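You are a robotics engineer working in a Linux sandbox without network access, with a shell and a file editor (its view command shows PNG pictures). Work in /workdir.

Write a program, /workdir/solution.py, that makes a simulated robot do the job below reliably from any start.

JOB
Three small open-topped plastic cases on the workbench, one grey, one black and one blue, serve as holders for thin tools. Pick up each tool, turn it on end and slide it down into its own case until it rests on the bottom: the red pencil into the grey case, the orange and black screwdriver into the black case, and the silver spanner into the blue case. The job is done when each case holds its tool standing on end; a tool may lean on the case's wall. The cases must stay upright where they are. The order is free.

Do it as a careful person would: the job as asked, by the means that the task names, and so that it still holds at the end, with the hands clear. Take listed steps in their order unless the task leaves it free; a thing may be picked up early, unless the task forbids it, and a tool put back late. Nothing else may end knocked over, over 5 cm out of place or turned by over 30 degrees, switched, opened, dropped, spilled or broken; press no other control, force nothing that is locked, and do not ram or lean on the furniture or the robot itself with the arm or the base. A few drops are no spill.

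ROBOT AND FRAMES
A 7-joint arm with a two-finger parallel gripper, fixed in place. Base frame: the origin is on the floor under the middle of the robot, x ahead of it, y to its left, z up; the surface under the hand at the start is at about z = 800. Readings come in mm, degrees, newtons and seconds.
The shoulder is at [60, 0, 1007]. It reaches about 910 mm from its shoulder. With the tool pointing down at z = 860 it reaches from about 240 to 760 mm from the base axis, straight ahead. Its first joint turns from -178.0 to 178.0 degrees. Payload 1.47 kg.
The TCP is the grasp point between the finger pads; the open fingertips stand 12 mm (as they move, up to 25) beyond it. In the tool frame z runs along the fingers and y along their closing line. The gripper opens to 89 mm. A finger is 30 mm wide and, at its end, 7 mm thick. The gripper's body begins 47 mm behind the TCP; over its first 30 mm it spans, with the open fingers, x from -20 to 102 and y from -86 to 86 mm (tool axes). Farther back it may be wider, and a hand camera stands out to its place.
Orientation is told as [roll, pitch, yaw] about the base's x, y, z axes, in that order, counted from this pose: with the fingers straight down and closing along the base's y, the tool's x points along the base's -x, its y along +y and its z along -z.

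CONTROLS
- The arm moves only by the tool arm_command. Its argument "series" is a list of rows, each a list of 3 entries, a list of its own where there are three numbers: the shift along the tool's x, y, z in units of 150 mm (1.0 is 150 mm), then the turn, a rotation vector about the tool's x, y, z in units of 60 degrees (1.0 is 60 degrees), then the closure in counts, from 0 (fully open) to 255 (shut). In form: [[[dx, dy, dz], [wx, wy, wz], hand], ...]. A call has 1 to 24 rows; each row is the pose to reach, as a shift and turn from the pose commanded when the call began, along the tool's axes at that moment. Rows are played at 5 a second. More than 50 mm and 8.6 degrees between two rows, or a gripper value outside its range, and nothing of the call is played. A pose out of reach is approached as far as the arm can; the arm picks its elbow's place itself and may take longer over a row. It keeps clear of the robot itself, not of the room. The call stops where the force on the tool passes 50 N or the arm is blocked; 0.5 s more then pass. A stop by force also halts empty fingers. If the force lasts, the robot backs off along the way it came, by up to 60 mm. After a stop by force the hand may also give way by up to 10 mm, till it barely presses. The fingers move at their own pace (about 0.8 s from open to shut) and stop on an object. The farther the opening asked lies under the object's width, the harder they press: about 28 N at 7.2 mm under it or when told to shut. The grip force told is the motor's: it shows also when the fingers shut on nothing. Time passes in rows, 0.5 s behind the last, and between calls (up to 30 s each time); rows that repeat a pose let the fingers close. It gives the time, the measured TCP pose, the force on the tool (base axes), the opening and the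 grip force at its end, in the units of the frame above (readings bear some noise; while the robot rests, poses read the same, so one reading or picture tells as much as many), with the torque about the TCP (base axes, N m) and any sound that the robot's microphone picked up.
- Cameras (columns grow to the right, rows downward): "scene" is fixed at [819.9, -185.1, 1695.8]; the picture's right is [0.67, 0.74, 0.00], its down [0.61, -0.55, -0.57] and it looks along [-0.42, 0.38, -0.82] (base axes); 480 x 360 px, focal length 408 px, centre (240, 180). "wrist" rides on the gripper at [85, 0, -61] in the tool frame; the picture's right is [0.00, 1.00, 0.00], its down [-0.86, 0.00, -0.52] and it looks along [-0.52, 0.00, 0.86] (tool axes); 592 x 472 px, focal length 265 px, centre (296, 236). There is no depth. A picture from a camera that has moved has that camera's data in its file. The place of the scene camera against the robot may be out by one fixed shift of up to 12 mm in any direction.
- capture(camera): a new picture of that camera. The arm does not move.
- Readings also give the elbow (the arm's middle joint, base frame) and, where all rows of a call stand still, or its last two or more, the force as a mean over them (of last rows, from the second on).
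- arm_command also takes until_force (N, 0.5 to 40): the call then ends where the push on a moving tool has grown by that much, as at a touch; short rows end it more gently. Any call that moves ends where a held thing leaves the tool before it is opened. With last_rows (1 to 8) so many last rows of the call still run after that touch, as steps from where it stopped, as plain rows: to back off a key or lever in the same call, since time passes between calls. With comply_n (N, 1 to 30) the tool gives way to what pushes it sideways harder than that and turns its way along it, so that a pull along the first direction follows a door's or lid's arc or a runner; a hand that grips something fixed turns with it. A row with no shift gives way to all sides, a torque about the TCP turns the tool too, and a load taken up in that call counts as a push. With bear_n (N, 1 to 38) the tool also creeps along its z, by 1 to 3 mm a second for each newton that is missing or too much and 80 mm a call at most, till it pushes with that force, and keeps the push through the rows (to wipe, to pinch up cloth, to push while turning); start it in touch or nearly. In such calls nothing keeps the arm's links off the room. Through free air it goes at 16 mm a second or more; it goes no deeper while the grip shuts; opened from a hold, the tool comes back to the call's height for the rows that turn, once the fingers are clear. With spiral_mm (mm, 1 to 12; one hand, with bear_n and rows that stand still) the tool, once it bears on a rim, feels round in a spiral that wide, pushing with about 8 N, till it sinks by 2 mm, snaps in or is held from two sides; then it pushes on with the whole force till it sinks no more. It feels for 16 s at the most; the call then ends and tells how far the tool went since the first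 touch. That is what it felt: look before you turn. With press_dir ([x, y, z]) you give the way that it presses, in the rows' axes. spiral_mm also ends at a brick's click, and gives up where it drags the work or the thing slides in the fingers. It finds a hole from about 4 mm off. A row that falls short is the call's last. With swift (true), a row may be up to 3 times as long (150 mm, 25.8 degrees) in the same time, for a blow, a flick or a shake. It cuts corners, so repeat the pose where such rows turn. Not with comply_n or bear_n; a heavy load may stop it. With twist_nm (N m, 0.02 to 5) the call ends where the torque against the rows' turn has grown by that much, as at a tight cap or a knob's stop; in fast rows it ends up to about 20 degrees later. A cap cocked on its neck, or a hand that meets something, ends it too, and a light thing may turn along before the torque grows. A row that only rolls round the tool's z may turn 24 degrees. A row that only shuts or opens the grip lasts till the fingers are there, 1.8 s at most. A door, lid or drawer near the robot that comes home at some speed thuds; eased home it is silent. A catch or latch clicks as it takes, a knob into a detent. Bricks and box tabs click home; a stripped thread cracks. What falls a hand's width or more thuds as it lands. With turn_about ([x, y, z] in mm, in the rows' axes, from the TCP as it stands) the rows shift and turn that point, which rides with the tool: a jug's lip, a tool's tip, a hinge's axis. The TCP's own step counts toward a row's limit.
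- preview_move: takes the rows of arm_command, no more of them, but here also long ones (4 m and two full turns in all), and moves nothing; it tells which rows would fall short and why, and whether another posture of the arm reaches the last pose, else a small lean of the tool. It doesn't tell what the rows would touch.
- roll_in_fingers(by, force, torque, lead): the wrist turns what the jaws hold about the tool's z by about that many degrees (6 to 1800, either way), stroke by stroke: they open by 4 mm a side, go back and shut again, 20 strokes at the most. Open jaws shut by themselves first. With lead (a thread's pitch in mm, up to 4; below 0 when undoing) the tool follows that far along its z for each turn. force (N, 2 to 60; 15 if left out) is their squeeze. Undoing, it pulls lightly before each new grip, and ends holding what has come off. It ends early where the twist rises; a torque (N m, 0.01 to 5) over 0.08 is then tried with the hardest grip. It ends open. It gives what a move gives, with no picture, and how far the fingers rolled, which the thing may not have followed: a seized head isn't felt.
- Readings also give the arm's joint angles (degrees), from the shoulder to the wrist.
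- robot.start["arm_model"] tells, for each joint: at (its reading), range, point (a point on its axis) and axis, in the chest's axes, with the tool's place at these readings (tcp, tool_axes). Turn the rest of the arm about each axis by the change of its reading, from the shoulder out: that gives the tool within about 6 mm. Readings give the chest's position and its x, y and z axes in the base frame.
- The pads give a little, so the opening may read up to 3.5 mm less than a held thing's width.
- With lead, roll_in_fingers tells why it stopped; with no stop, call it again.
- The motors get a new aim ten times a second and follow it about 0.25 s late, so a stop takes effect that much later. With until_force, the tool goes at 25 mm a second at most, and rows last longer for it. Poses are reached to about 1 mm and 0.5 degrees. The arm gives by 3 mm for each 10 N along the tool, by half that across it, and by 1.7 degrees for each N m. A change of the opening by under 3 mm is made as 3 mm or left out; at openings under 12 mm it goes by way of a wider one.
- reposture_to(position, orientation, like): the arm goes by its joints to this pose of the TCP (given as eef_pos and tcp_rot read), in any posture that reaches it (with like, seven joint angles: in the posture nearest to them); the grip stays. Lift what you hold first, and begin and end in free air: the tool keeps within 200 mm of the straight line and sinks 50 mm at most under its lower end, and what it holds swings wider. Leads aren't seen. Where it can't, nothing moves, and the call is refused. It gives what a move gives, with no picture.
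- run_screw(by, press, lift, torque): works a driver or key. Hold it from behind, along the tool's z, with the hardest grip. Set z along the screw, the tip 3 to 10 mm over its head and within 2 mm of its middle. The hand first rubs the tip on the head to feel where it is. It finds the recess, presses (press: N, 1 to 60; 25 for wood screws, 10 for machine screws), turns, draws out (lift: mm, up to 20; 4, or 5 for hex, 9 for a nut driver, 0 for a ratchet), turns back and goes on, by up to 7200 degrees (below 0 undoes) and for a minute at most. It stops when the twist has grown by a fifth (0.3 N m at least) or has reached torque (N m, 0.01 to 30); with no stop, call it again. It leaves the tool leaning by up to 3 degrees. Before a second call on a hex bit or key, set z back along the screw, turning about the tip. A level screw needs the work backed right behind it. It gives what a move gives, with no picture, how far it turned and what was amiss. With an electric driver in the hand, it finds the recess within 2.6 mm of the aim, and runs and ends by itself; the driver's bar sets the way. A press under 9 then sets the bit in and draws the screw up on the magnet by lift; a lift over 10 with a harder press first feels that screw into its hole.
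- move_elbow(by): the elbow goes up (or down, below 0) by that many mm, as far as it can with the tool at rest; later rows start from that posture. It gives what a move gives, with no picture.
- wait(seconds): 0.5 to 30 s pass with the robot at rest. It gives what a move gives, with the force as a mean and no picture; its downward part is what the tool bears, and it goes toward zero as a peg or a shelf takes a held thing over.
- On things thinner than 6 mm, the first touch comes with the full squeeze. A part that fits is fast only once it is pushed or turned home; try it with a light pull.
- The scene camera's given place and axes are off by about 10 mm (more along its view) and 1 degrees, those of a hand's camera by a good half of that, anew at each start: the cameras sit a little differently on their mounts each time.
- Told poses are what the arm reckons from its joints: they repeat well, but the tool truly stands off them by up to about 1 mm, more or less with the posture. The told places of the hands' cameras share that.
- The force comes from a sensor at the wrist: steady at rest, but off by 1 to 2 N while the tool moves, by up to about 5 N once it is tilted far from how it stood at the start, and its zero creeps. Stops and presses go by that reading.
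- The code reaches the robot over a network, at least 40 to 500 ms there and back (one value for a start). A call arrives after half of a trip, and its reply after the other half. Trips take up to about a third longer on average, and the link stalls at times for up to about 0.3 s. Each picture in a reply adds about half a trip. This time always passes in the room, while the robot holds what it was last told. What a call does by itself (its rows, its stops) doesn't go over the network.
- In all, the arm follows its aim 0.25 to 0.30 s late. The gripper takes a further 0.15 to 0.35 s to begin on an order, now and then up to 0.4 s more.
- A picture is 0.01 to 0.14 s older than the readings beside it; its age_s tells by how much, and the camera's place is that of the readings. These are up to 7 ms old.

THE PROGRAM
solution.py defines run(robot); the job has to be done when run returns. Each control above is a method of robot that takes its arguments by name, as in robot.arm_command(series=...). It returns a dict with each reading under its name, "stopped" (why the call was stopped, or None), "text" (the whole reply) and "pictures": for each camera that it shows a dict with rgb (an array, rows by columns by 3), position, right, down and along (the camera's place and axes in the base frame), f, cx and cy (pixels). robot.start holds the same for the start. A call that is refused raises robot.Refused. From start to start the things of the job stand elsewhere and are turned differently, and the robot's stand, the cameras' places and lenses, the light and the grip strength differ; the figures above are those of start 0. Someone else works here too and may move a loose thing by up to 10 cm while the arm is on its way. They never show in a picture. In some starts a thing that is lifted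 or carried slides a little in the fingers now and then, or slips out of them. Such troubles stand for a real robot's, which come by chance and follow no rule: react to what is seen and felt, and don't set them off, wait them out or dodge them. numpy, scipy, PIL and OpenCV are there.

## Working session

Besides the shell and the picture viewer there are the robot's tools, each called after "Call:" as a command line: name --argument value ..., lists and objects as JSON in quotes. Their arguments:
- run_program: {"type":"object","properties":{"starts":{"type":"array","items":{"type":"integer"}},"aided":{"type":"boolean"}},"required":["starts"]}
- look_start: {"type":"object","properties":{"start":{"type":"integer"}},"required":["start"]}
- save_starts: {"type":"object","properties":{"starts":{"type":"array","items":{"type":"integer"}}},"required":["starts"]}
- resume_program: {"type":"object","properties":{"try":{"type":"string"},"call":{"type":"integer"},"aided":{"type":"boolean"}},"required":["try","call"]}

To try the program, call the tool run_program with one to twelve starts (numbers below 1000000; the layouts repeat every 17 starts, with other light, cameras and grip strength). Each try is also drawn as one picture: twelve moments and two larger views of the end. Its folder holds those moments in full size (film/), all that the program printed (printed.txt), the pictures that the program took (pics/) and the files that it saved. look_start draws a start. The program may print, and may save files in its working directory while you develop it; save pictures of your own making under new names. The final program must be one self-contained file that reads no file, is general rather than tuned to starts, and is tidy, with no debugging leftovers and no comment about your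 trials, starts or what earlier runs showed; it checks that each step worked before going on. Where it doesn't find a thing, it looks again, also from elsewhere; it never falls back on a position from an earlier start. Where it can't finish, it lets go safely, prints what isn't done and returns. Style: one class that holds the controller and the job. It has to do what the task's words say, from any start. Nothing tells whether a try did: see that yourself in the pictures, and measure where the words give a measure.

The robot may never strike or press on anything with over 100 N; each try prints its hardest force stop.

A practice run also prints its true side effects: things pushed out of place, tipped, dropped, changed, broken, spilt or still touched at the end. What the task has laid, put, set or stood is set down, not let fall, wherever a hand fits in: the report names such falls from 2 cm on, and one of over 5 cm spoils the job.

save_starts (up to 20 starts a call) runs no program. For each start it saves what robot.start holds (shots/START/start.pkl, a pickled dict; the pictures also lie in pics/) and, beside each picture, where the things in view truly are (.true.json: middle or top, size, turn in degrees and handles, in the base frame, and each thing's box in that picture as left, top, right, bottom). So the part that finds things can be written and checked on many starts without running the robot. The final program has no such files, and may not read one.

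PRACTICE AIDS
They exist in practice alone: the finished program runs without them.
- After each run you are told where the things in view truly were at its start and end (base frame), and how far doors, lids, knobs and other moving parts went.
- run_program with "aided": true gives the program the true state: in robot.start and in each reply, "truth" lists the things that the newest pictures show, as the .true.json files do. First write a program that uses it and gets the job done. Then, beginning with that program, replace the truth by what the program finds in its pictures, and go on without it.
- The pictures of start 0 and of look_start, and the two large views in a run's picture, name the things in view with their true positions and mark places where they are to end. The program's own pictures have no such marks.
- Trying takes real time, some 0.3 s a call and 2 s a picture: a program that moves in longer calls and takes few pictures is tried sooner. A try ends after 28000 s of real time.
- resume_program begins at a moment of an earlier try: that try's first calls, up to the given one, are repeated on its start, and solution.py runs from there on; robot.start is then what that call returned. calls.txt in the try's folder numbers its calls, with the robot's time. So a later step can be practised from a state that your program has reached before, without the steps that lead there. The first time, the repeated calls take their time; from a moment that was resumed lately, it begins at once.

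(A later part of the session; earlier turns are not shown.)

View /workdir/view/w0.png

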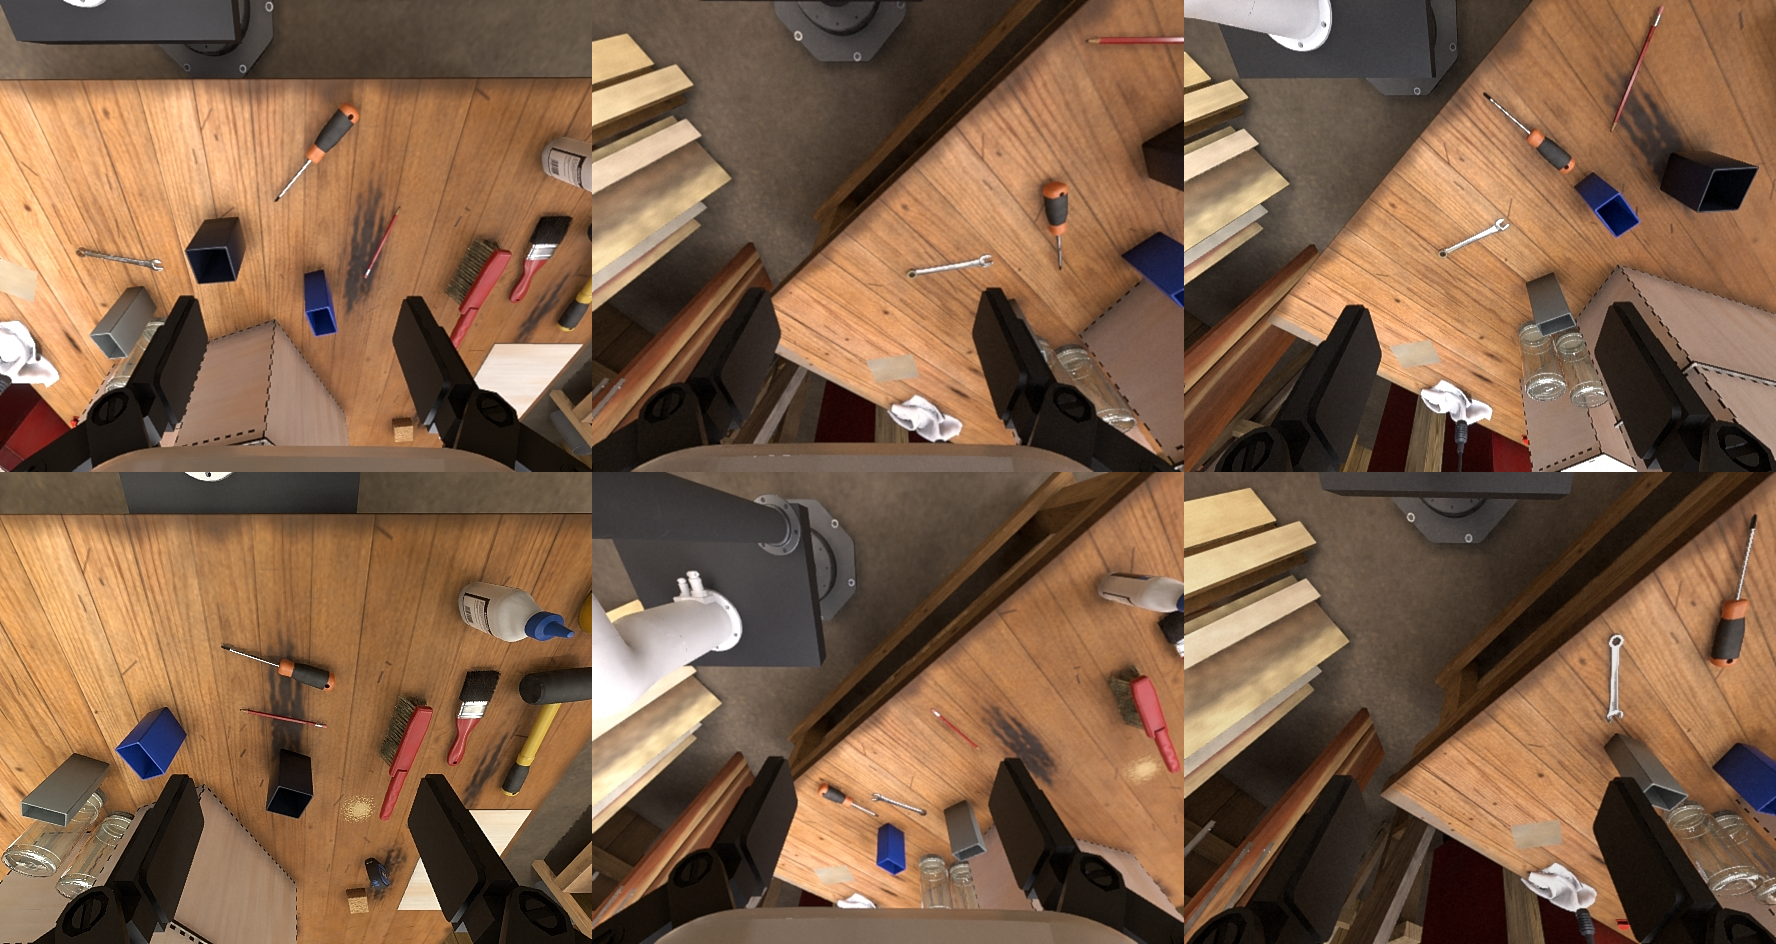

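View /workdir/view/w6.png

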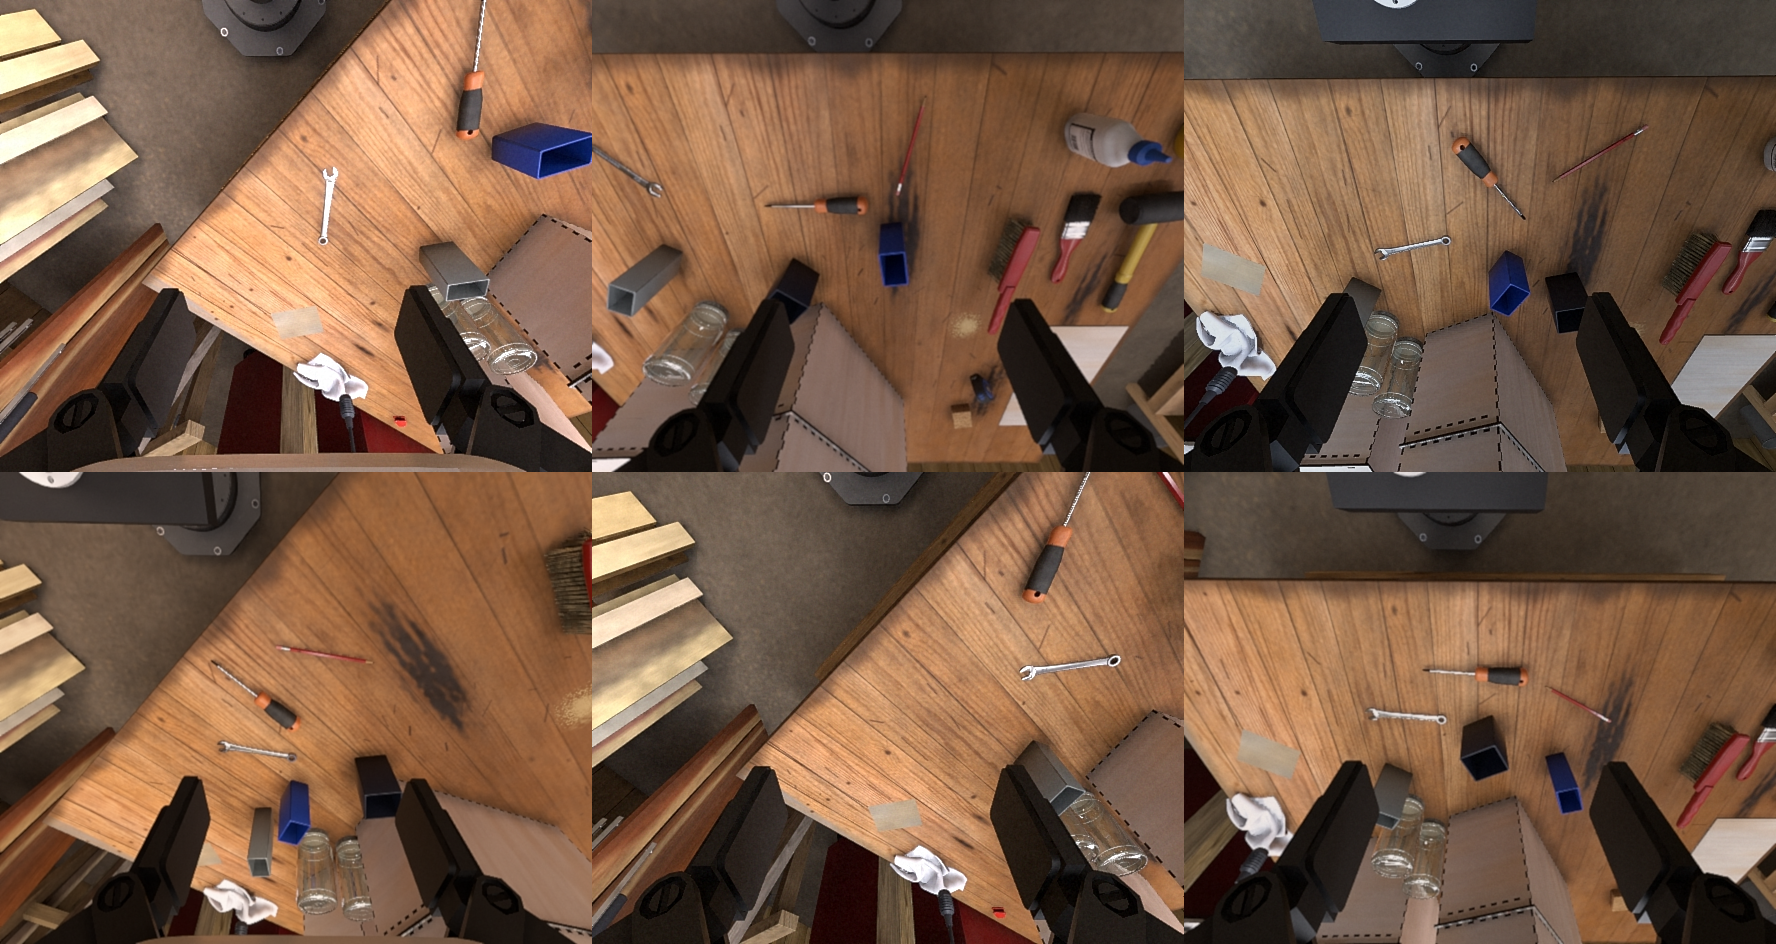

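View /workdir/view/w12.png

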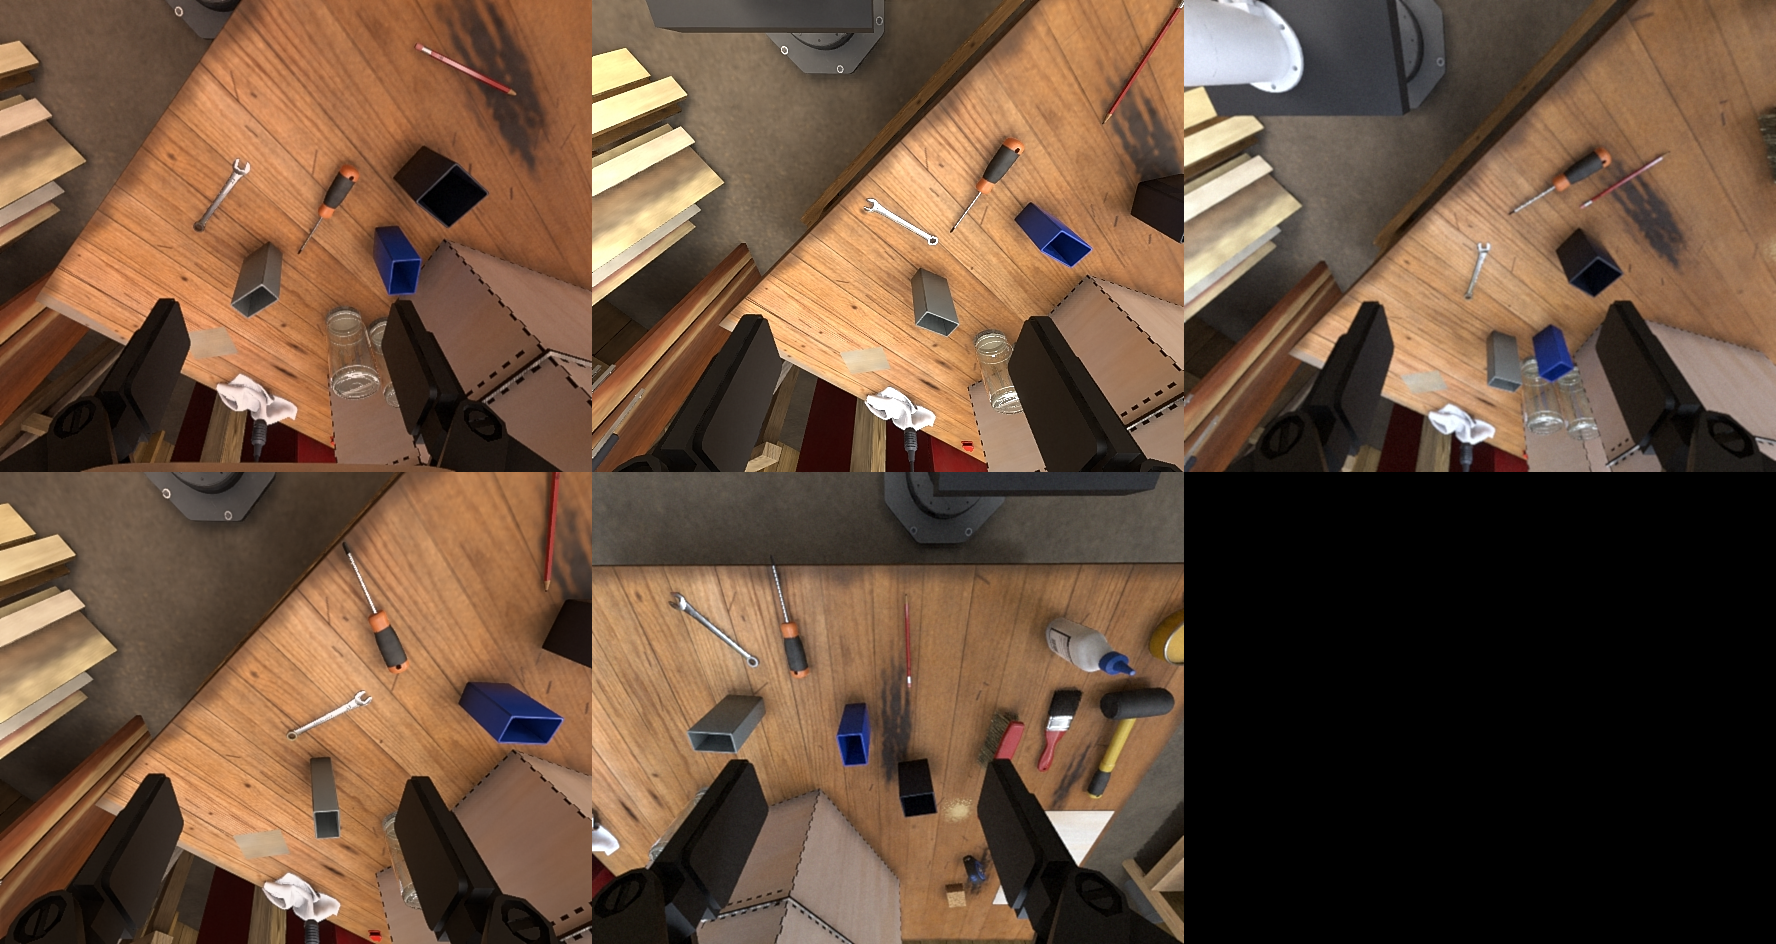

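View /workdir/view/s0.png

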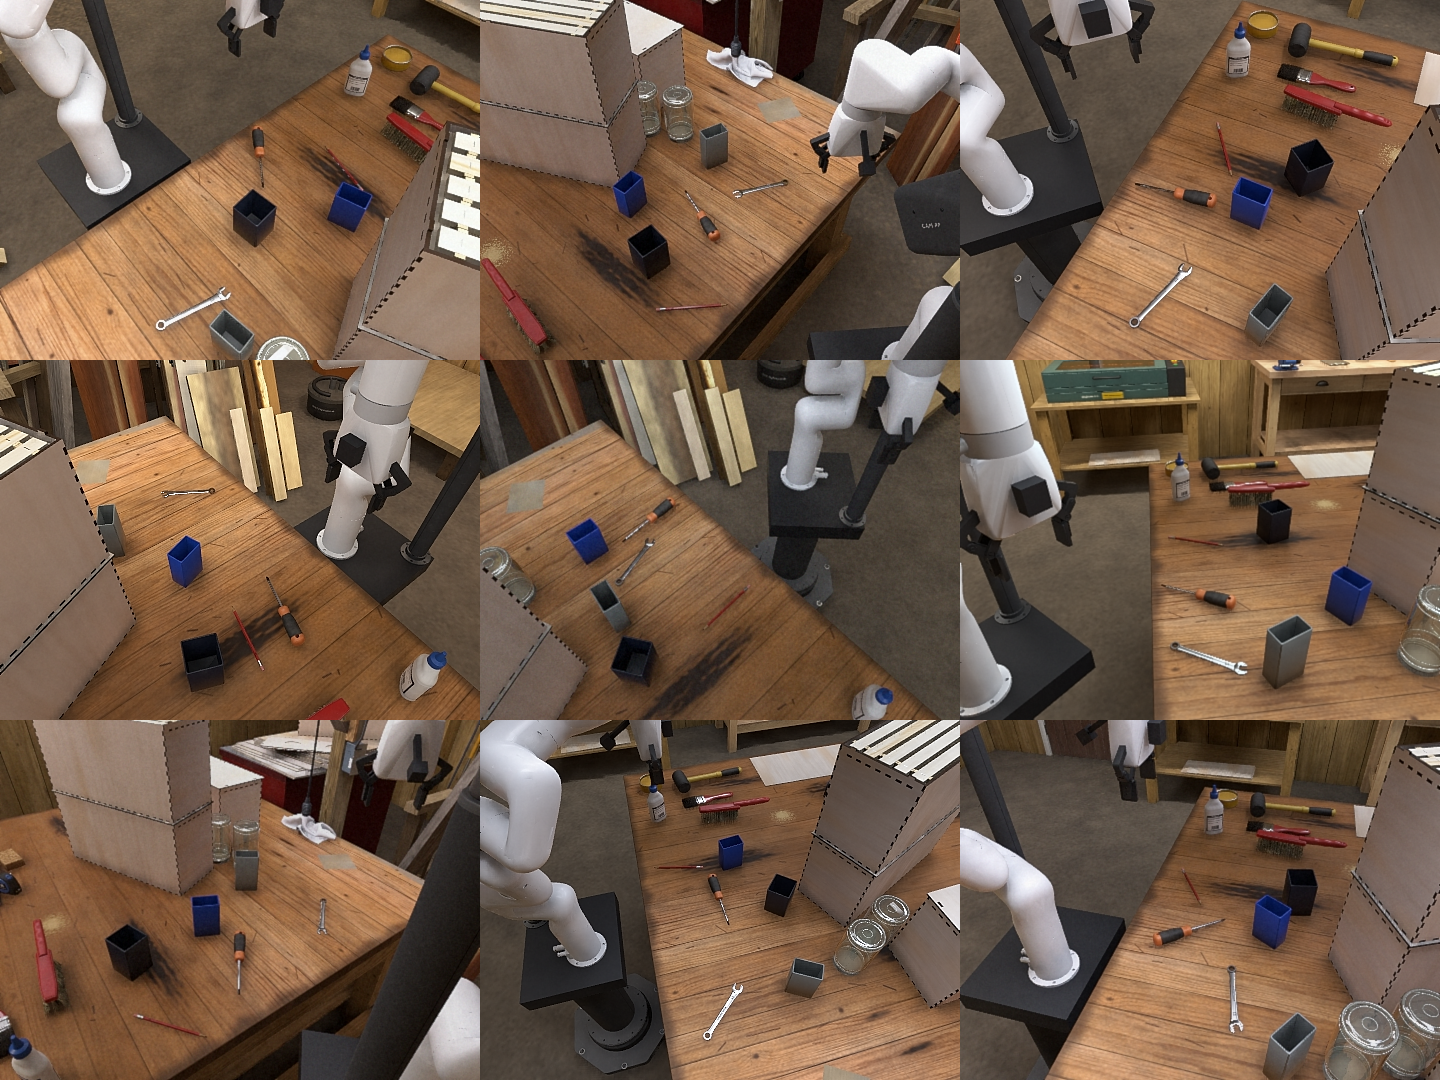

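View /workdir/view/s9.png

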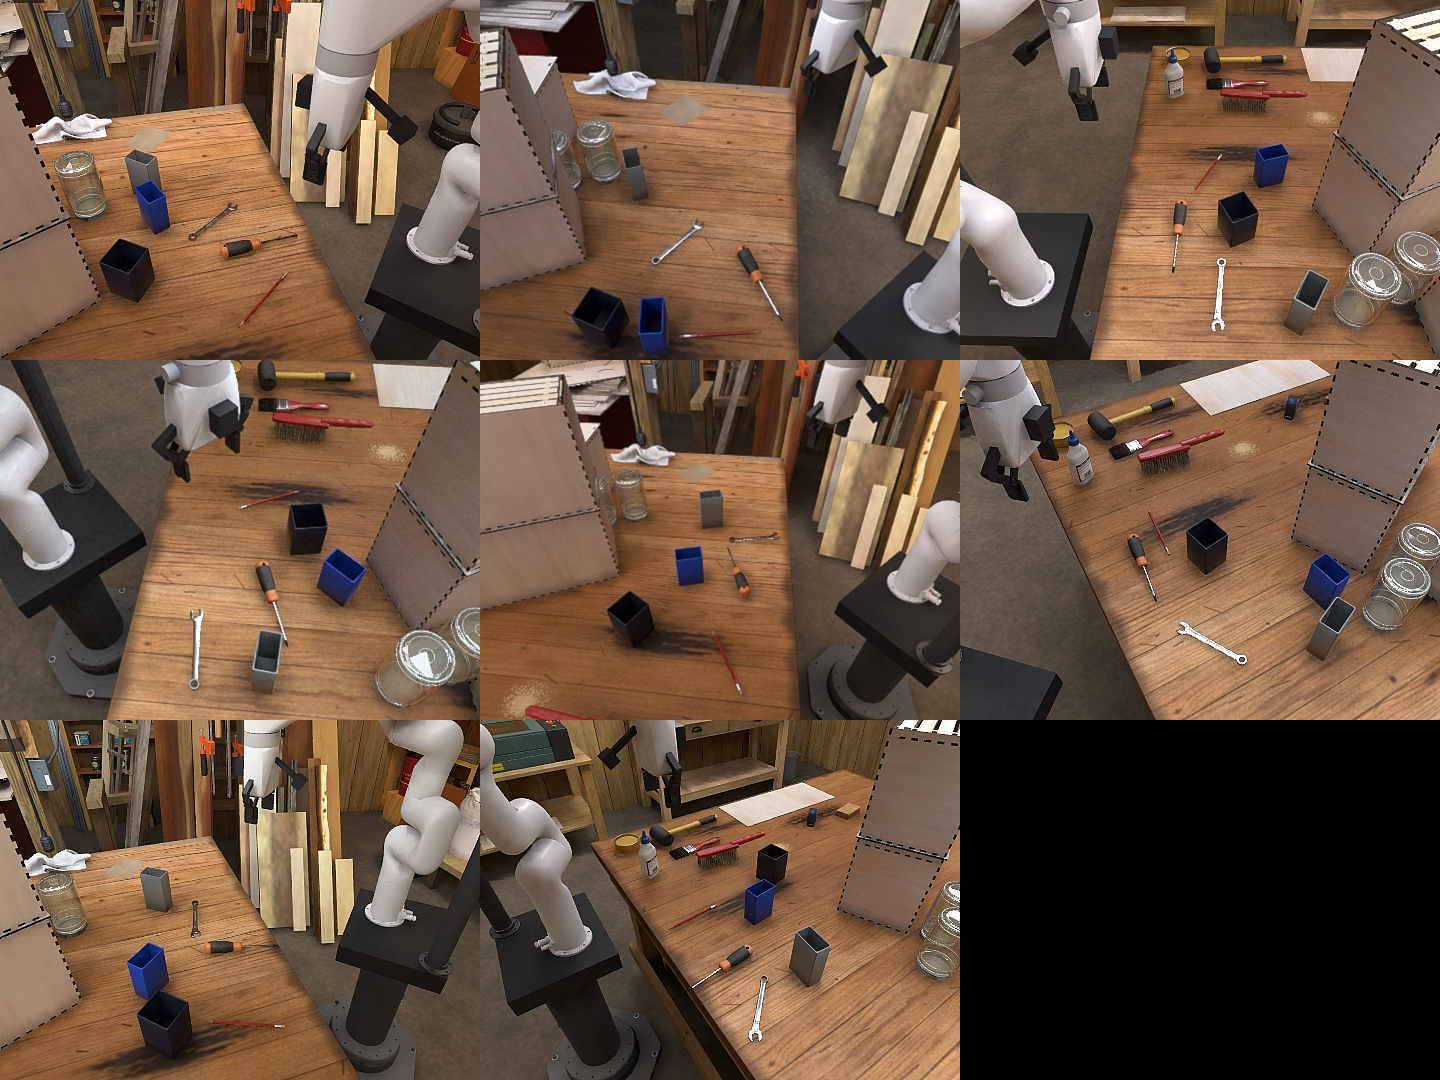

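```bash
mkdir -p /workdir/dev; cd /workdir; cat > dev/common.py <<'E'
import pickle, json, numpy as np, cv2
from scipy.spatial.transform import Rotation as Rot
np.set_printoptions(precision=1,suppress=True,linewidth=160)
R0=np.diag([-1.,1,-1])
def rot_of(rpy): return Rot.from_euler('xyz',rpy,degrees=True).as_matrix()@R0
def load(s): return pickle.load(open(f'/workdir/shots/{s}/start.pkl','rb'))
def truth(s):
    th={}
    for c in ('scene','wrist'):
        for t in json.load(open(f'/workdir/shots/{s}/pics/000_{c}.true.json'))['things']: th[t['name']]=t
    return th
def proj(p,X):
    d=np.asarray(X,float)-p['position']; z=d@p['along']
    return np.stack([p['cx']+p['f']*(d@p['right'])/z,p['cy']+p['f']*(d@p['down'])/z],-1),z
def ortho(p,x0,y0,nx,ny,res,z=800):
    gx,gy=np.meshgrid(x0+res*np.arange(nx),y0+res*np.arange(ny))
    uv,d=proj(p,np.stack([gx,gy,np.full(gx.shape,z)],-1))
    uv[d<1]=-100
    return cv2.remap(p['rgb'],(uv[...,0]-.5).astype('f4'),(uv[...,1]-.5).astype('f4'),cv2.INTER_LINEAR)
E
cat > dev/a1.py <<'E'
from common import *
for s in range(17):
    d=load(s);p=d['pictures']['wrist'];R=rot_of(d['tcp_rot'])
    print(s,R.T@(p['position']-d['eef_pos']),np.round(R.T@p['along']*100,1),np.round(R.T@p['right']*100,1),p['f'],p['cx'],p['cy'],p['rgb'].shape, d['gripper_width'])
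m=load(0)['arm_model']
def fk(q):
    R=np.eye(3);t=np.zeros(3);pts=[];ax=[]
    for i in range(7):
        a=np.array(m['axis'][i]);a/=np.linalg.norm(a);P=np.array(m['point'][i])
        pts.append(R@P+t);ax.append(R@a)
        Ri=Rot.from_rotvec(a*np.radians(q[i]-m['at'][i])).as_matrix()
        t=t+R@(P-Ri@P);R=R@Ri
    return R@m['tcp']+t,R@np.array(m['tool_axes']).T,np.array(pts),np.array(ax)
for x in fk(np.zeros(7)): print(x)
for s in range(17):
    d=load(s);p,R,_,_=fk(d['joint angles']);print(s,p+d['chest position']-d['eef_pos'],d['arm_model']['range']==m['range'],d['arm_model']['point'][0])
E
cd dev; python3 a1.py
```

```text
0 [ 85.7   0.4 -60.7] [-51.7  -0.1  85.6] [ -0.  100.    0.1] 265.2 296.0 236.0 (472, 592, 3) 88.8
1 [ 85.9  -0.9 -63.2] [-51.8   0.1  85.6] [  0.  100.   -0.1] 265.2 296.0 236.0 (472, 592, 3) 88.9
2 [ 87.2  -0.6 -63.1] [-51.7  -0.   85.6] [ -0.1 100.   -0. ] 265.2 296.0 236.0 (472, 592, 3) 88.9
3 [ 84.7  -0.7 -62.9] [-51.8   0.1  85.5] [  0.1 100.    0. ] 265.2 296.0 236.0 (472, 592, 3) 88.7
4 [ 84.8  -0.3 -63.1] [-51.6   0.1  85.7] [  0.1 100.   -0.1] 265.2 296.0 236.0 (472, 592, 3) 88.9
5 [ 86.7   0.6 -63. ] [-51.7  -0.1  85.6] [ -0.  100.    0.1] 265.2 296.0 236.0 (472, 592, 3) 88.7
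6 [ 85.2   0.2 -63.1] [-51.8   0.1  85.5] [ -0.  100.   -0.1] 265.2 296.0 236.0 (472, 592, 3) 88.9
7 [ 87.5   0.8 -62.8] [-51.7  -0.1  85.6] [ -0.1 100.    0.1] 265.2 296.0 236.0 (472, 592, 3) 88.9
8 [ 85.7   1.  -63. ] [-51.7  -0.1  85.6] [ -0.  100.    0.1] 265.2 296.0 236.0 (472, 592, 3) 88.9
9 [ 86.9   0.2 -62.1] [-51.8   0.1  85.5] [  0.1 100.   -0.1] 265.2 296.0 236.0 (472, 592, 3) 88.8
10 [ 86.7  -0.8 -63.1] [-51.8  -0.   85.5] [ -0.1 100.   -0.1] 265.2 296.0 236.0 (472, 592, 3) 88.8
11 [ 87.1  -0.6 -62.8] [-51.7  -0.1  85.6] [ -0.1 100.    0. ] 265.2 296.0 236.0 (472, 592, 3) 88.8
12 [ 85.6  -1.1 -63.1] [-51.7  -0.1  85.6] [ -0.  100.    0.1] 265.2 296.0 236.0 (472, 592, 3) 88.8
13 [ 87.7   0.4 -63.3] [-51.7  -0.   85.6] [ -0. 100.   0.] 265.2 296.0 236.0 (472, 592, 3) 88.7
14 [ 87.1   0.5 -62.8] [-51.8  -0.3  85.5] [ -0.  100.    0.3] 265.2 296.0 236.0 (472, 592, 3) 88.7
15 [ 84.7  -0.3 -62.8] [-51.7  -0.   85.6] [ -0.1 100.    0. ] 265.2 296.0 236.0 (472, 592, 3) 88.8
16 [ 86.3   1.2 -62.7] [-51.7   0.   85.6] [  0.2 100.    0. ] 265.2 296.0 236.0 (472, 592, 3) 88.8
[-40.7  -0.1 882.3]
[[-1.  0.  0.]
 [-0. -1. -0.]
 [ 0. -0.  1.]]
[[ 60.    0.    0. ]
 [ 60.    0.    0. ]
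 [ 60.   -0.  293. ]
 [112.5   0.  293. ]
 [ 35.2  -0.  635.5]
 [ 35.2  -0.  635.5]
 [-40.8  -0.1 732.5]]
[[ 0.  0.  1.]
 [ 0.  1.  0.]
 [ 0. -0.  1.]
 [-0.  1.  0.]
 [ 0. -0.  1.]
 [-0.  1.  0.]
 [ 0. -0.  1.]]
0 [ 0.2  0.2 -0.3] True [60.0, 0.0, 0.0]
1 [ 0.3 -0.2  0.6] True [60.0, 0.0, 0.0]
2 [ 0.4 -0.4  0.4] True [60.0, 0.0, 0.0]
3 [ 0.  -0.3 -0. ] True [60.0, 0.0, 0.0]
4 [-0.4 -0.2  0.2] True [60.0, 0.0, 0.0]
5 [ 0.1  0.3 -0.1] True [60.0, 0.0, 0.0]
6 [-0.   0.1  0.4] True [60.0, 0.0, 0.0]
7 [-0.3  0.3  0.2] True [60.0, 0.0, 0.0]
8 [-0.3  0.   0.1] True [60.0, 0.0, 0.0]
9 [ 0.3 -0.3  0.1] True [60.0, 0.0, 0.0]
10 [-0.1  0.4  0.2] True [60.0, 0.0, 0.0]
11 [ 0.1 -0.3 -0.5] True [60.0, 0.0, 0.0]
12 [ 0.1 -0.5  0.1] True [60.0, 0.0, 0.0]
13 [-0.5 -0.1  0.1] True [60.0, 0.0, 0.0]
14 [ 0.1 -0.4 -0.6] True [60.0, 0.0, 0.0]
15 [0.4 0.3 0.2] True [60.0, 0.0, 0.0]
16 [-0.  -0.3 -0.2] True [60.0, 0.0, 0.0]
```

```bash
cd /workdir/dev; cat > a2.py <<'E'
from common import *
sift=cv2.SIFT_create(contrastThreshold=0.01)
F={}
for s in range(17):
    d=load(s);K=[];D=[]
    for c in ('wrist','scene'):
        o=ortho(d['pictures'][c],-200,-900,750,1100,2)
        g=cv2.createCLAHE(3,(8,8)).apply(cv2.cvtColor(o,cv2.COLOR_RGB2GRAY))
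        k,e=sift.detectAndCompute(g,cv2.erode((o.sum(2)>0).astype('u1'),np.ones((15,15))))
        K+= [np.array(x.pt)*2+[-200,-900] for x in k];D.append(e)
    F[s]=(np.array(K),np.vstack(D))
bf=cv2.BFMatcher()
def rel(a,b):
    mm=[x for x,y in bf.knnMatch(F[a][1],F[b][1],k=2) if x.distance<.85*y.distance]
    A=F[a][0][[x.queryIdx for x in mm]];B=F[b][0][[x.trainIdx for x in mm]]
    M,i=cv2.estimateAffinePartial2D(A,B,ransacReprojThreshold=12,maxIters=20000)
    sc=np.hypot(M[0,0],M[1,0])
    if abs(sc-1)>.08: return 0,None
    i=i.ravel()>0;Rr=M[:,:2]/sc;t=B[i].mean(0)-Rr@A[i].mean(0)
    T=np.eye(3);T[:2,:2]=Rr;T[:2,2]=t
    return i.sum(),T
T={0:np.eye(3)};C={}
while len(T)<17:
    best=(0,)
    for a in range(17):
        if a in T: continue
        for b in T:
            if (a,b) not in C: C[a,b]=rel(a,b)
            if C[a,b][0]>best[0]: best=(C[a,b][0],a,b)
    n,a,b=best;T[a]=T[b]@C[a,b][1];print(a,b,n,T[a][:2,2],np.degrees(np.arctan2(T[a][1,0],T[a][0,0])))
pickle.dump(T,open('bench_T.pkl','wb'))
acc=[]
for s in range(17):
    p=load(s)['pictures']['scene']
    gx,gy=np.meshgrid(-200+1.5*np.arange(900),-600+1.5*np.arange(1100))
    Ti=np.linalg.inv(T[s]);X=np.stack([gx,gy,np.ones_like(gx)],-1)@Ti.T;X[...,2]=800
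    uv,d=proj(p,X);o=cv2.remap(p['rgb'],uv[...,0].astype('f4'),uv[...,1].astype('f4'),1).astype('f4');o[o.sum(2)==0]=np.nan;acc.append(o)
im=np.nan_to_num(np.nanmedian(acc,0)).astype('u1').copy()
col={'pencil':(255,0,0),'rivet case':(200,200,200),'cross screwdriver':(255,255,0),'drill bit case':(0,0,0),'spanner':(255,255,255),'driver bit case':(0,0,255),'glue bottle':(0,255,0)}
for s in range(17):
    px=lambda P:(((np.c_[P,np.ones(len(P))]@T[s].T)[:,:2]-[-200,-600])/1.5).astype(int)
    for n,t in truth(s).items():
        a=np.radians(t['yaw']);u=np.array([np.cos(a),np.sin(a)]);v=np.array([-u[1],u[0]])
        P=np.array([t['centre'][:2]+i*u*t['size'][0]/2+j*v*t['size'][1]/2 for i,j in((1,1),(1,-1),(-1,-1),(-1,1))])
        cv2.polylines(im,[px(P)],True,col[n],1)
        if 'case' in n: cv2.putText(im,str(s),tuple(px(P).mean(0).astype(int)),0,.4,col[n])
    q=px(np.array([[60,0],[120,0]]));cv2.line(im,tuple(q[0]),tuple(q[1]),(0,255,0));cv2.putText(im,str(s),tuple(q[0]),0,.5,(0,255,0))
cv2.imwrite('../view/bench.png',im[...,::-1])
E
python3 a2.py 2>&1 | grep -v Warn
```

```text
2 0 764 [-103.2  201.3] -44.60208636978004
12 2 866 [-101.8  293. ] -43.99936660664217
15 12 815 [-252.   193.5] -44.073392265682934
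11 15 986 [-46.  41.] 1.0220480655046145
13 15 944 [-205.   188.7] -44.38323410362247
8 11 858 [ 3.5 93.1] 0.6450728473170061
7 11 810 [-49.9 232.4] 0.9071113698826311
6 13 782 [-91.6 195. ] -45.15708599638483
10 6 789 [-149.4  294.7] -44.82726846886599
16 7 752 [-61.3 639.6] 0.7586383887055302
1 11 677 [-189.1  192. ] -44.34922509641834
3 0 672 [ 48.2 349.5] 0.0720030238348896
9 7 637 [-156.6  279.3] -43.08193436112451
4 0 593 [-192.7  190.7] -44.65361785418457
5 15 579 [-194.6   79.5] -43.67020477733311
14 4 424 [-199.3  198.8] -45.15728792947624
```

View /workdir/view/bench.png

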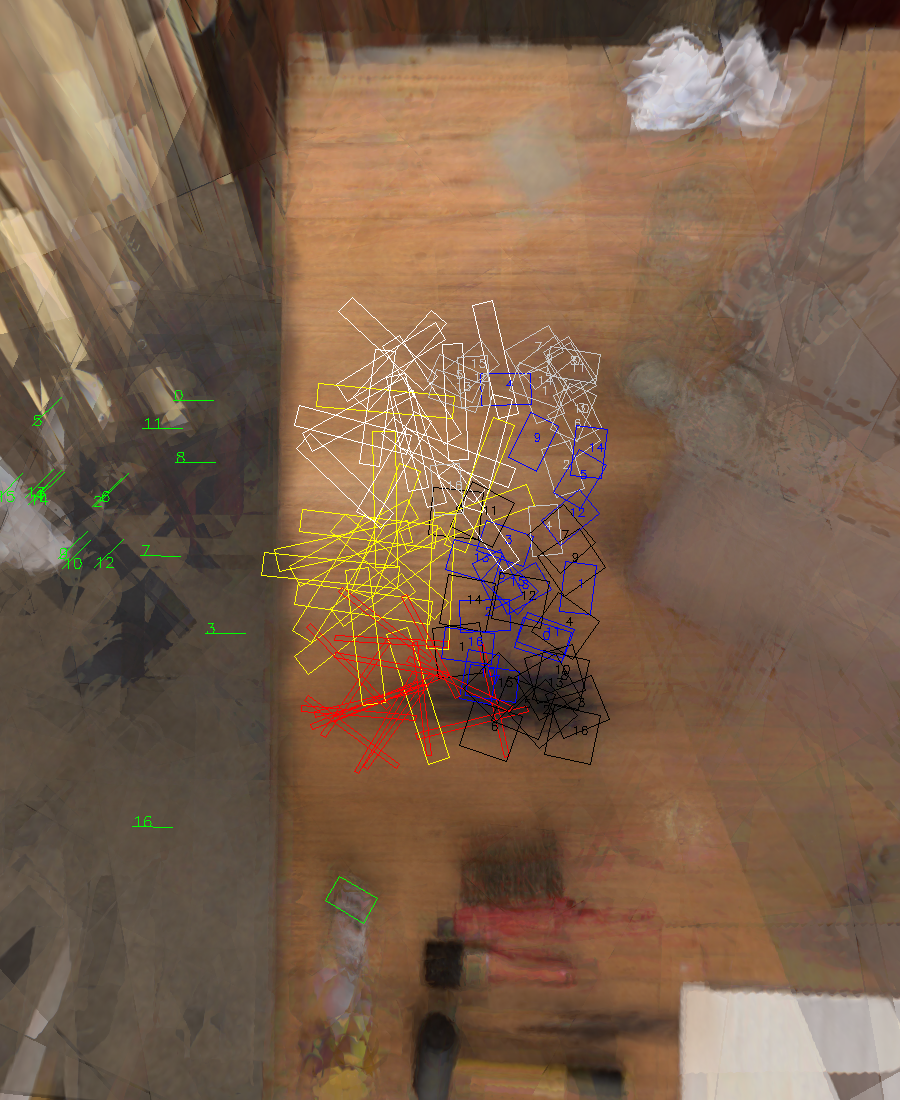

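```bash
cd /workdir/dev; cat > a3.py <<'E'
from common import *
tiles=[]
for s in (3,5,9,11,12,14,15,16):
    d=load(s);p=d['pictures']['scene'];R=rot_of(d['tcp_rot']);t=np.array(d['eef_pos'])
    c,z=proj(p,t+R@[0,0,-80]);h=int(190*p['f']/z);k=400/(2*h)
    M=np.array([[k,0,200-k*c[0]],[0,k,200-k*c[1]]])
    im=cv2.warpAffine(p['rgb'],M,(400,400),flags=cv2.INTER_CUBIC)
    for a,b in (([0,0,0],[0,0,-150]),([-50,0,-47],[102,0,-47]),([-50,0,-100],[50,0,-100]),([-50,0,-150],[50,0,-150]),([0,-86,-47],[0,86,-47])):
        u,_=proj(p,t+np.array([a,b])@R.T);u=(u*k+M[:,2]).astype(int);cv2.line(im,tuple(u[0]),tuple(u[1]),(0,255,0),1)
    tiles.append(im)
cv2.imwrite('../view/grip.png',np.vstack([np.hstack(tiles[:4]),np.hstack(tiles[4:])])[...,::-1])
E
python3 a3.py
```

```text
(no output)
```

View /workdir/view/grip.png

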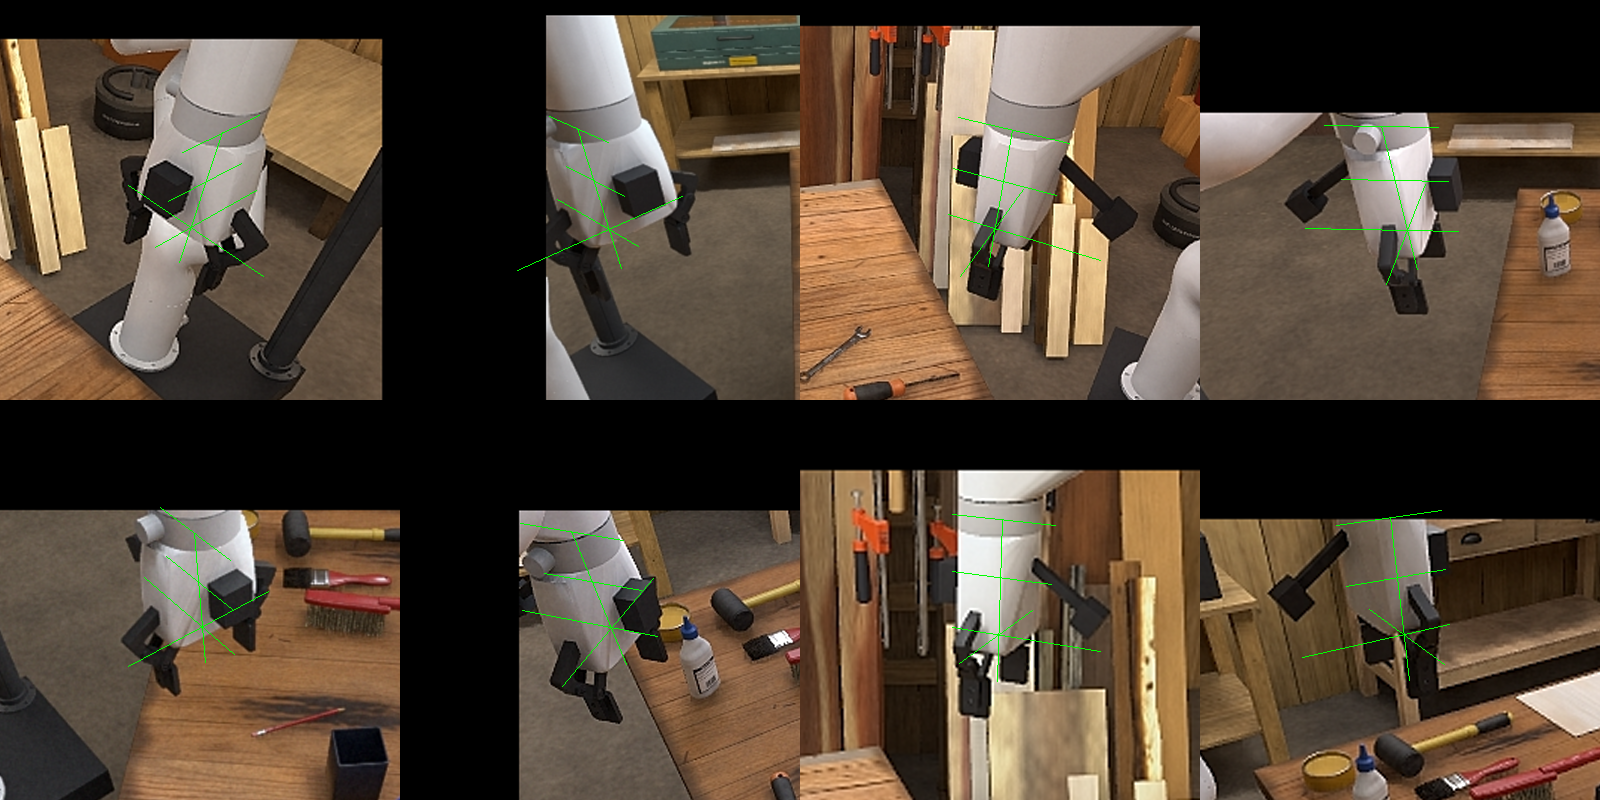

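```bash
cd /workdir; cat > dev/explib.py <<'E'
import numpy as np, pickle, time
from scipy.spatial.transform import Rotation as Rot
np.set_printoptions(precision=1,suppress=True,linewidth=160)
R0=np.diag([-1.,1,-1]);UP=np.array([0,0,1.])
def rot_of(rpy): return Rot.from_euler('xyz',rpy,degrees=True).as_matrix()@R0
def rpy_of(R):
    import warnings
    with warnings.catch_warnings():
        warnings.simplefilter('ignore'); return Rot.from_matrix(R@R0).as_euler('xyz',degrees=True)
def hd(a): return np.array([np.cos(np.radians(a)),np.sin(np.radians(a)),0])
def frame(az,tilt):
    "camera side towards az; fingers tilted from down towards az by tilt"
    t=np.radians(tilt);z=-UP*np.cos(t)+hd(az)*np.sin(t);x=hd(az)*np.cos(t)+UP*np.sin(t)
    return np.c_[x,np.cross(z,x),z]
class Arm:
    def __init__(s,st):
        m=st['arm_model'];s.at=np.array(m['at']);s.lim=np.array(m['range']);s.P=np.array(m['point'])+st['chest position']
        s.A=np.array(m['axis']);s.A/=np.linalg.norm(s.A,axis=1)[:,None];s.tcp=np.array(m['tcp'])+st['chest position'];s.Rt=np.array(m['tool_axes']).T
        s.K=np.array([np.cross(np.eye(3),a) for a in s.A])
    def fk(s,q):
        q=np.atleast_2d(q);n=len(q);R=np.tile(np.eye(3),(n,1,1));t=np.zeros((n,3));pts=[];ax=[]
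        for i in range(7):
            pts.append(R@s.P[i]+t);ax.append(R@s.A[i]);a=np.radians(q[:,i]-s.at[i])[:,None,None]
            Ri=np.eye(3)+np.sin(a)*s.K[i]+(1-np.cos(a))*(s.K[i]@s.K[i])
            R=R@Ri;t=pts[-1]-R@s.P[i]
        return R@s.tcp+t,R@s.Rt,np.stack(pts,1),np.stack(ax,1)
    def ik(s,p,R,q,it=60):
        q=np.array(np.atleast_2d(q),float)
        for _ in range(it):
            t,Q,P,A=s.fk(q)
            e=np.c_[(p-t)/300,Rot.from_matrix(R@Q.transpose(0,2,1)).as_rotvec()]
            J=np.concatenate([np.cross(A,t[:,None]-P)/300,A],2).transpose(0,2,1)
            dq=(J.transpose(0,2,1)@np.linalg.solve(J@J.transpose(0,2,1)+1e-3*np.eye(6),e[...,None]))[...,0]
            dq/=np.maximum(1,np.abs(dq).max(1)/.4)[:,None]
            q=np.clip(q+np.degrees(dq),s.lim[:,0]+4,s.lim[:,1]-4)
        return q,np.linalg.norm(e,axis=1)<3e-3
class X:
    def __init__(s,r):
        s.r=r;s.last=r.start;s.hand=0;s.log=[];s.truth={};s.note('start',r.start)
        s.arm=Arm(pickle.load(open('/workdir/shots/0/start.pkl','rb')) if 'arm_model' not in r.start else r.start)
    def note(s,tag,o):
        if 'eef_pos' in o: s.last=o
        for t in (o.get('truth') or []): s.truth[t['name']]=t
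        s.log.append((tag,o,dict(s.last,pictures=None)))
        print(len(s.log)-1,tag,{k:o.get(k) for k in('time','eef_pos','tcp_rot','wrist_force','gripper_width','gripper_force','joint angles','stopped') if k in o},list(o.get('pictures') or []))
        return o
    def save(s): pickle.dump(s.log,open('log.pkl','wb'))
    @property
    def p(s): return np.array(s.last['eef_pos'])
    @property
    def R(s): return rot_of(s.last['tcp_rot'])
    @property
    def q(s): return np.array(s.last['joint angles'])
    def move(s,p=None,R=None,hand=None,step=30,hold=1,tag='move',**k):
        p=s.p if p is None else np.array(p,float);R=s.R if R is None else R
        if hand is not None: s.hand=hand
        d=s.R.T@(p-s.p);w=Rot.from_matrix(s.R.T@R).as_rotvec(degrees=True)
        n=int(max(1,np.ceil(np.linalg.norm(d)/step),np.ceil(np.linalg.norm(w)/8)))
        if n>22:
            s.move(s.p+(p-s.p)/2,s.R@Rot.from_rotvec(w/2,degrees=True).as_matrix(),step=step,tag=tag,**k);return s.move(p,R,step=step,tag=tag,**k)
        rows=[[list(d*f/150),list(w*f/60),s.hand] for f in np.minimum(1,np.arange(1,n+1+hold)/n)]
        return s.note(tag,s.r.arm_command(series=rows,**k))
    def rep(s,p,R,like=None,tag='rep'):
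        k={} if like is None else {'like':[float(x) for x in like]}
        return s.note(tag,s.r.reposture_to(position=[float(x) for x in p],orientation=[float(x) for x in rpy_of(R)],**k))
    def cap(s,c='wrist',tag='cap'): return s.note(tag+'_'+c,s.r.capture(camera=c))
E
cat > solution.py <<'E'
import sys; sys.path.insert(0,'/workdir/dev')
from explib import *
def run(robot):
    x=X(robot)
    try: go(x)
    finally: x.save()
def go(x):
    print(x.r.start.keys())
    for h in (100,180,220,255,0):
        o=x.move(hand=h,hold=4)
    print(o['text'],o.keys())
    t=x.truth['pencil'];c=np.array(t['centre']);az=t['yaw']-180
    g=c+hd(az)*60
    R=frame(az,0)
    q,ok=x.arm.ik(g+UP*200,R,[50,0,0,90,0,90,0]);print(q,ok)
    o=x.rep(g+UP*200,R,q[0]);print(o['text'])
    o=x.cap();print(o['text'],o.keys())
    x.move(g+UP*50,R,hand=180);x.cap()
    o=x.move(g+UP*10,R,step=5,until_force=3);print(o['text'])
    x.move(x.p+UP*.7,R)
    x.move(hand=255,hold=4);x.cap()
    x.move(x.p+UP*200);x.cap();print(x.truth['pencil'])
    k=x.truth['rivet case'];kc=np.array(k['centre']);az=np.degrees(np.arctan2(kc[1],kc[0]-60))
    R=frame(az,90);p=kc*[1,1,0]+UP*1120-hd(az)*20
    q,ok=x.arm.ik(p-hd(az)*100,R,[[az,0,0,120,170,40,-170],[az,0,0,120,0,-40,0]]);print(q,ok)
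    o=x.rep(p-hd(az)*100,R,q[0]);print(o['text'])
    x.cap();x.cap('scene');print(x.truth['pencil'])
    x.move(p,R);x.cap();print(x.truth['pencil'])
    x.move(p-UP*130,R);x.cap();x.cap('scene');print(x.truth['pencil'])
    o=x.move(p-UP*180,R,step=5,until_force=3);print(o['text']);x.cap();x.cap('scene');print(x.truth['pencil'])
    x.move(hand=180,hold=4);x.cap();print(x.truth['pencil'])
    x.move(x.p-hd(az)*80+UP*20);x.cap();print(x.truth['pencil'])
E
```

```text
(no output)
```

Call:
run_program --starts '[0]' --aided true

```text
start 0: the program crashed; ended at 11 s after 6 calls; force stops 0; side effects: none; picture: runs/002_start0/film.png
truly, at the start (base frame, mm): pencil middle [508.0, 484.0, 804.0], turned 166.0 degrees; rivet case middle [660.0, -52.0, 865.0], turned -81.0 degrees; cross screwdriver middle [332.0, 336.0, 815.0], turned -38.0 degrees; drill bit case middle [484.0, 170.0, 853.0], turned -84.0 degrees; spanner middle [543.0, -61.0, 804.0], turned 77.0 degrees; driver bit case middle [614.0, 360.0, 855.0], turned -73.0 degrees
truly, at the end (base frame, mm): pencil middle [508.0, 484.0, 804.0], turned 166.0 degrees; rivet case middle [660.0, -52.0, 865.0], turned -81.0 degrees; cross screwdriver middle [332.0, 336.0, 815.0], turned -38.0 degrees; drill bit case middle [484.0, 170.0, 853.0], turned -84.0 degrees; spanner middle [543.0, -61.0, 804.0], turned 77.0 degrees; driver bit case middle [614.0, 360.0, 855.0], turned -73.0 degrees
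oint angles': [51.7, -10.7, 0.2, 92.3, -0.1, 98.4, -128.1], 'stopped': None} []
3 move {'time': 6.3, 'eef_pos': [307.0, 315.2, 1184.8], 'tcp_rot': [-0.1, -0.1, 0.1], 'wrist_force': [0.0, 0.1, -0.1], 'gripper_width': 12.0, 'gripper_force': 0.1, 'joint angles': [51.7, -10.7, 0.2, 92.3, -0.1, 98.4, -128.1], 'stopped': None} []
4 move {'time': 8.5, 'eef_pos': [307.0, 315.2, 1184.8], 'tcp_rot': [-0.1, -0.1, 0.1], 'wrist_force': [0.0, 0.0, 0.0], 'gripper_width': 0.0, 'gripper_force': 22.2, 'joint angles': [51.7, -10.7, 0.2, 92.3, -0.1, 98.4, -128.1], 'stopped': None} []
5 move {'time': 10.9, 'eef_pos': [307.0, 315.2, 1184.8], 'tcp_rot': [-0.1, -0.1, 0.1], 'wrist_force': [-0.1, 0.0, -0.1], 'gripper_width': 88.8, 'gripper_force': 0.1, 'joint angles': [51.7, -10.7, 0.2, 92.3, -0.1, 98.4, -128.1], 'stopped': None} []
time: 10.9
eef_pos: [307.0, 315.2, 1184.8]
tcp_rot: [-0.1, -0.1, 0.1]
wrist_force: [-0.1, 0.0, -0.1]
mean force: [-0.06, -0.06, -0.02]
torque: [0.0, -0.01, 0.0]
gripper_width: 88.8
gripper_force: 0.1
joint angles: [51.7, -10.7, 0.2, 92.3, -0.1, 98.4, -128.1]
elbow: [58.1, -1.7, 1305.0]
joints allow a turn about the tool's z of: [310.0, -50.0]
chest position: [0.1, -0.1, 1007.0]
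chest axes: [[1.0, 0.0, 0.0], [0.0, 1.0, 0.0], [0.0, 0.0, 1.0]] dict_keys(['stopped', 'text', 'time', 'eef_pos', 'tcp_rot', 'wrist_force', 'mean force', 'torque', 'gripper_width', 'gripper_force', 'joint angles', 'elbow', "joints allow a turn about the tool's z of", 'chest position', 'chest axes', 'truth', 'pictures'])
[[ 43.   62.1  -0.9  15.6   0.8 102.   56.7]] [False]
Traceback (most recent call last):
  File "solution.py", line 5, in run
    try: go(x)
         ~~^^^
  File "solution.py", line 16, in go
    o=x.rep(g+UP*200,R,q[0]);print(o['text'])
  File "/workdir/dev/explib.py", line 65, in rep
    return s.note(tag,s.r.reposture_to(position=[float(x) for x in p],orientation=[float(x) for x in rpy_of(R)],**k))
                      ~~~~~~~~~~~~~~~~^^^^^^^^^^^^^^^^^^^^^^^^^^^^^^^^^^^^^^^^^^^^^^^^^^^^^^^^^^^^^^^^^^^^^^^^^^^^^^
Refused: it found no way there; nothing moved
```

```bash
cd /workdir; sed -i "s/az=t\['yaw'\]-180/az=t['yaw']/; s/for h in (100,180,220,255,0)/for h in (0,)/; s/\[50,0,0,90,0,90,0\]/[50,0,0,90,0,90,-120]/" solution.py
```

```text
(no output)
```

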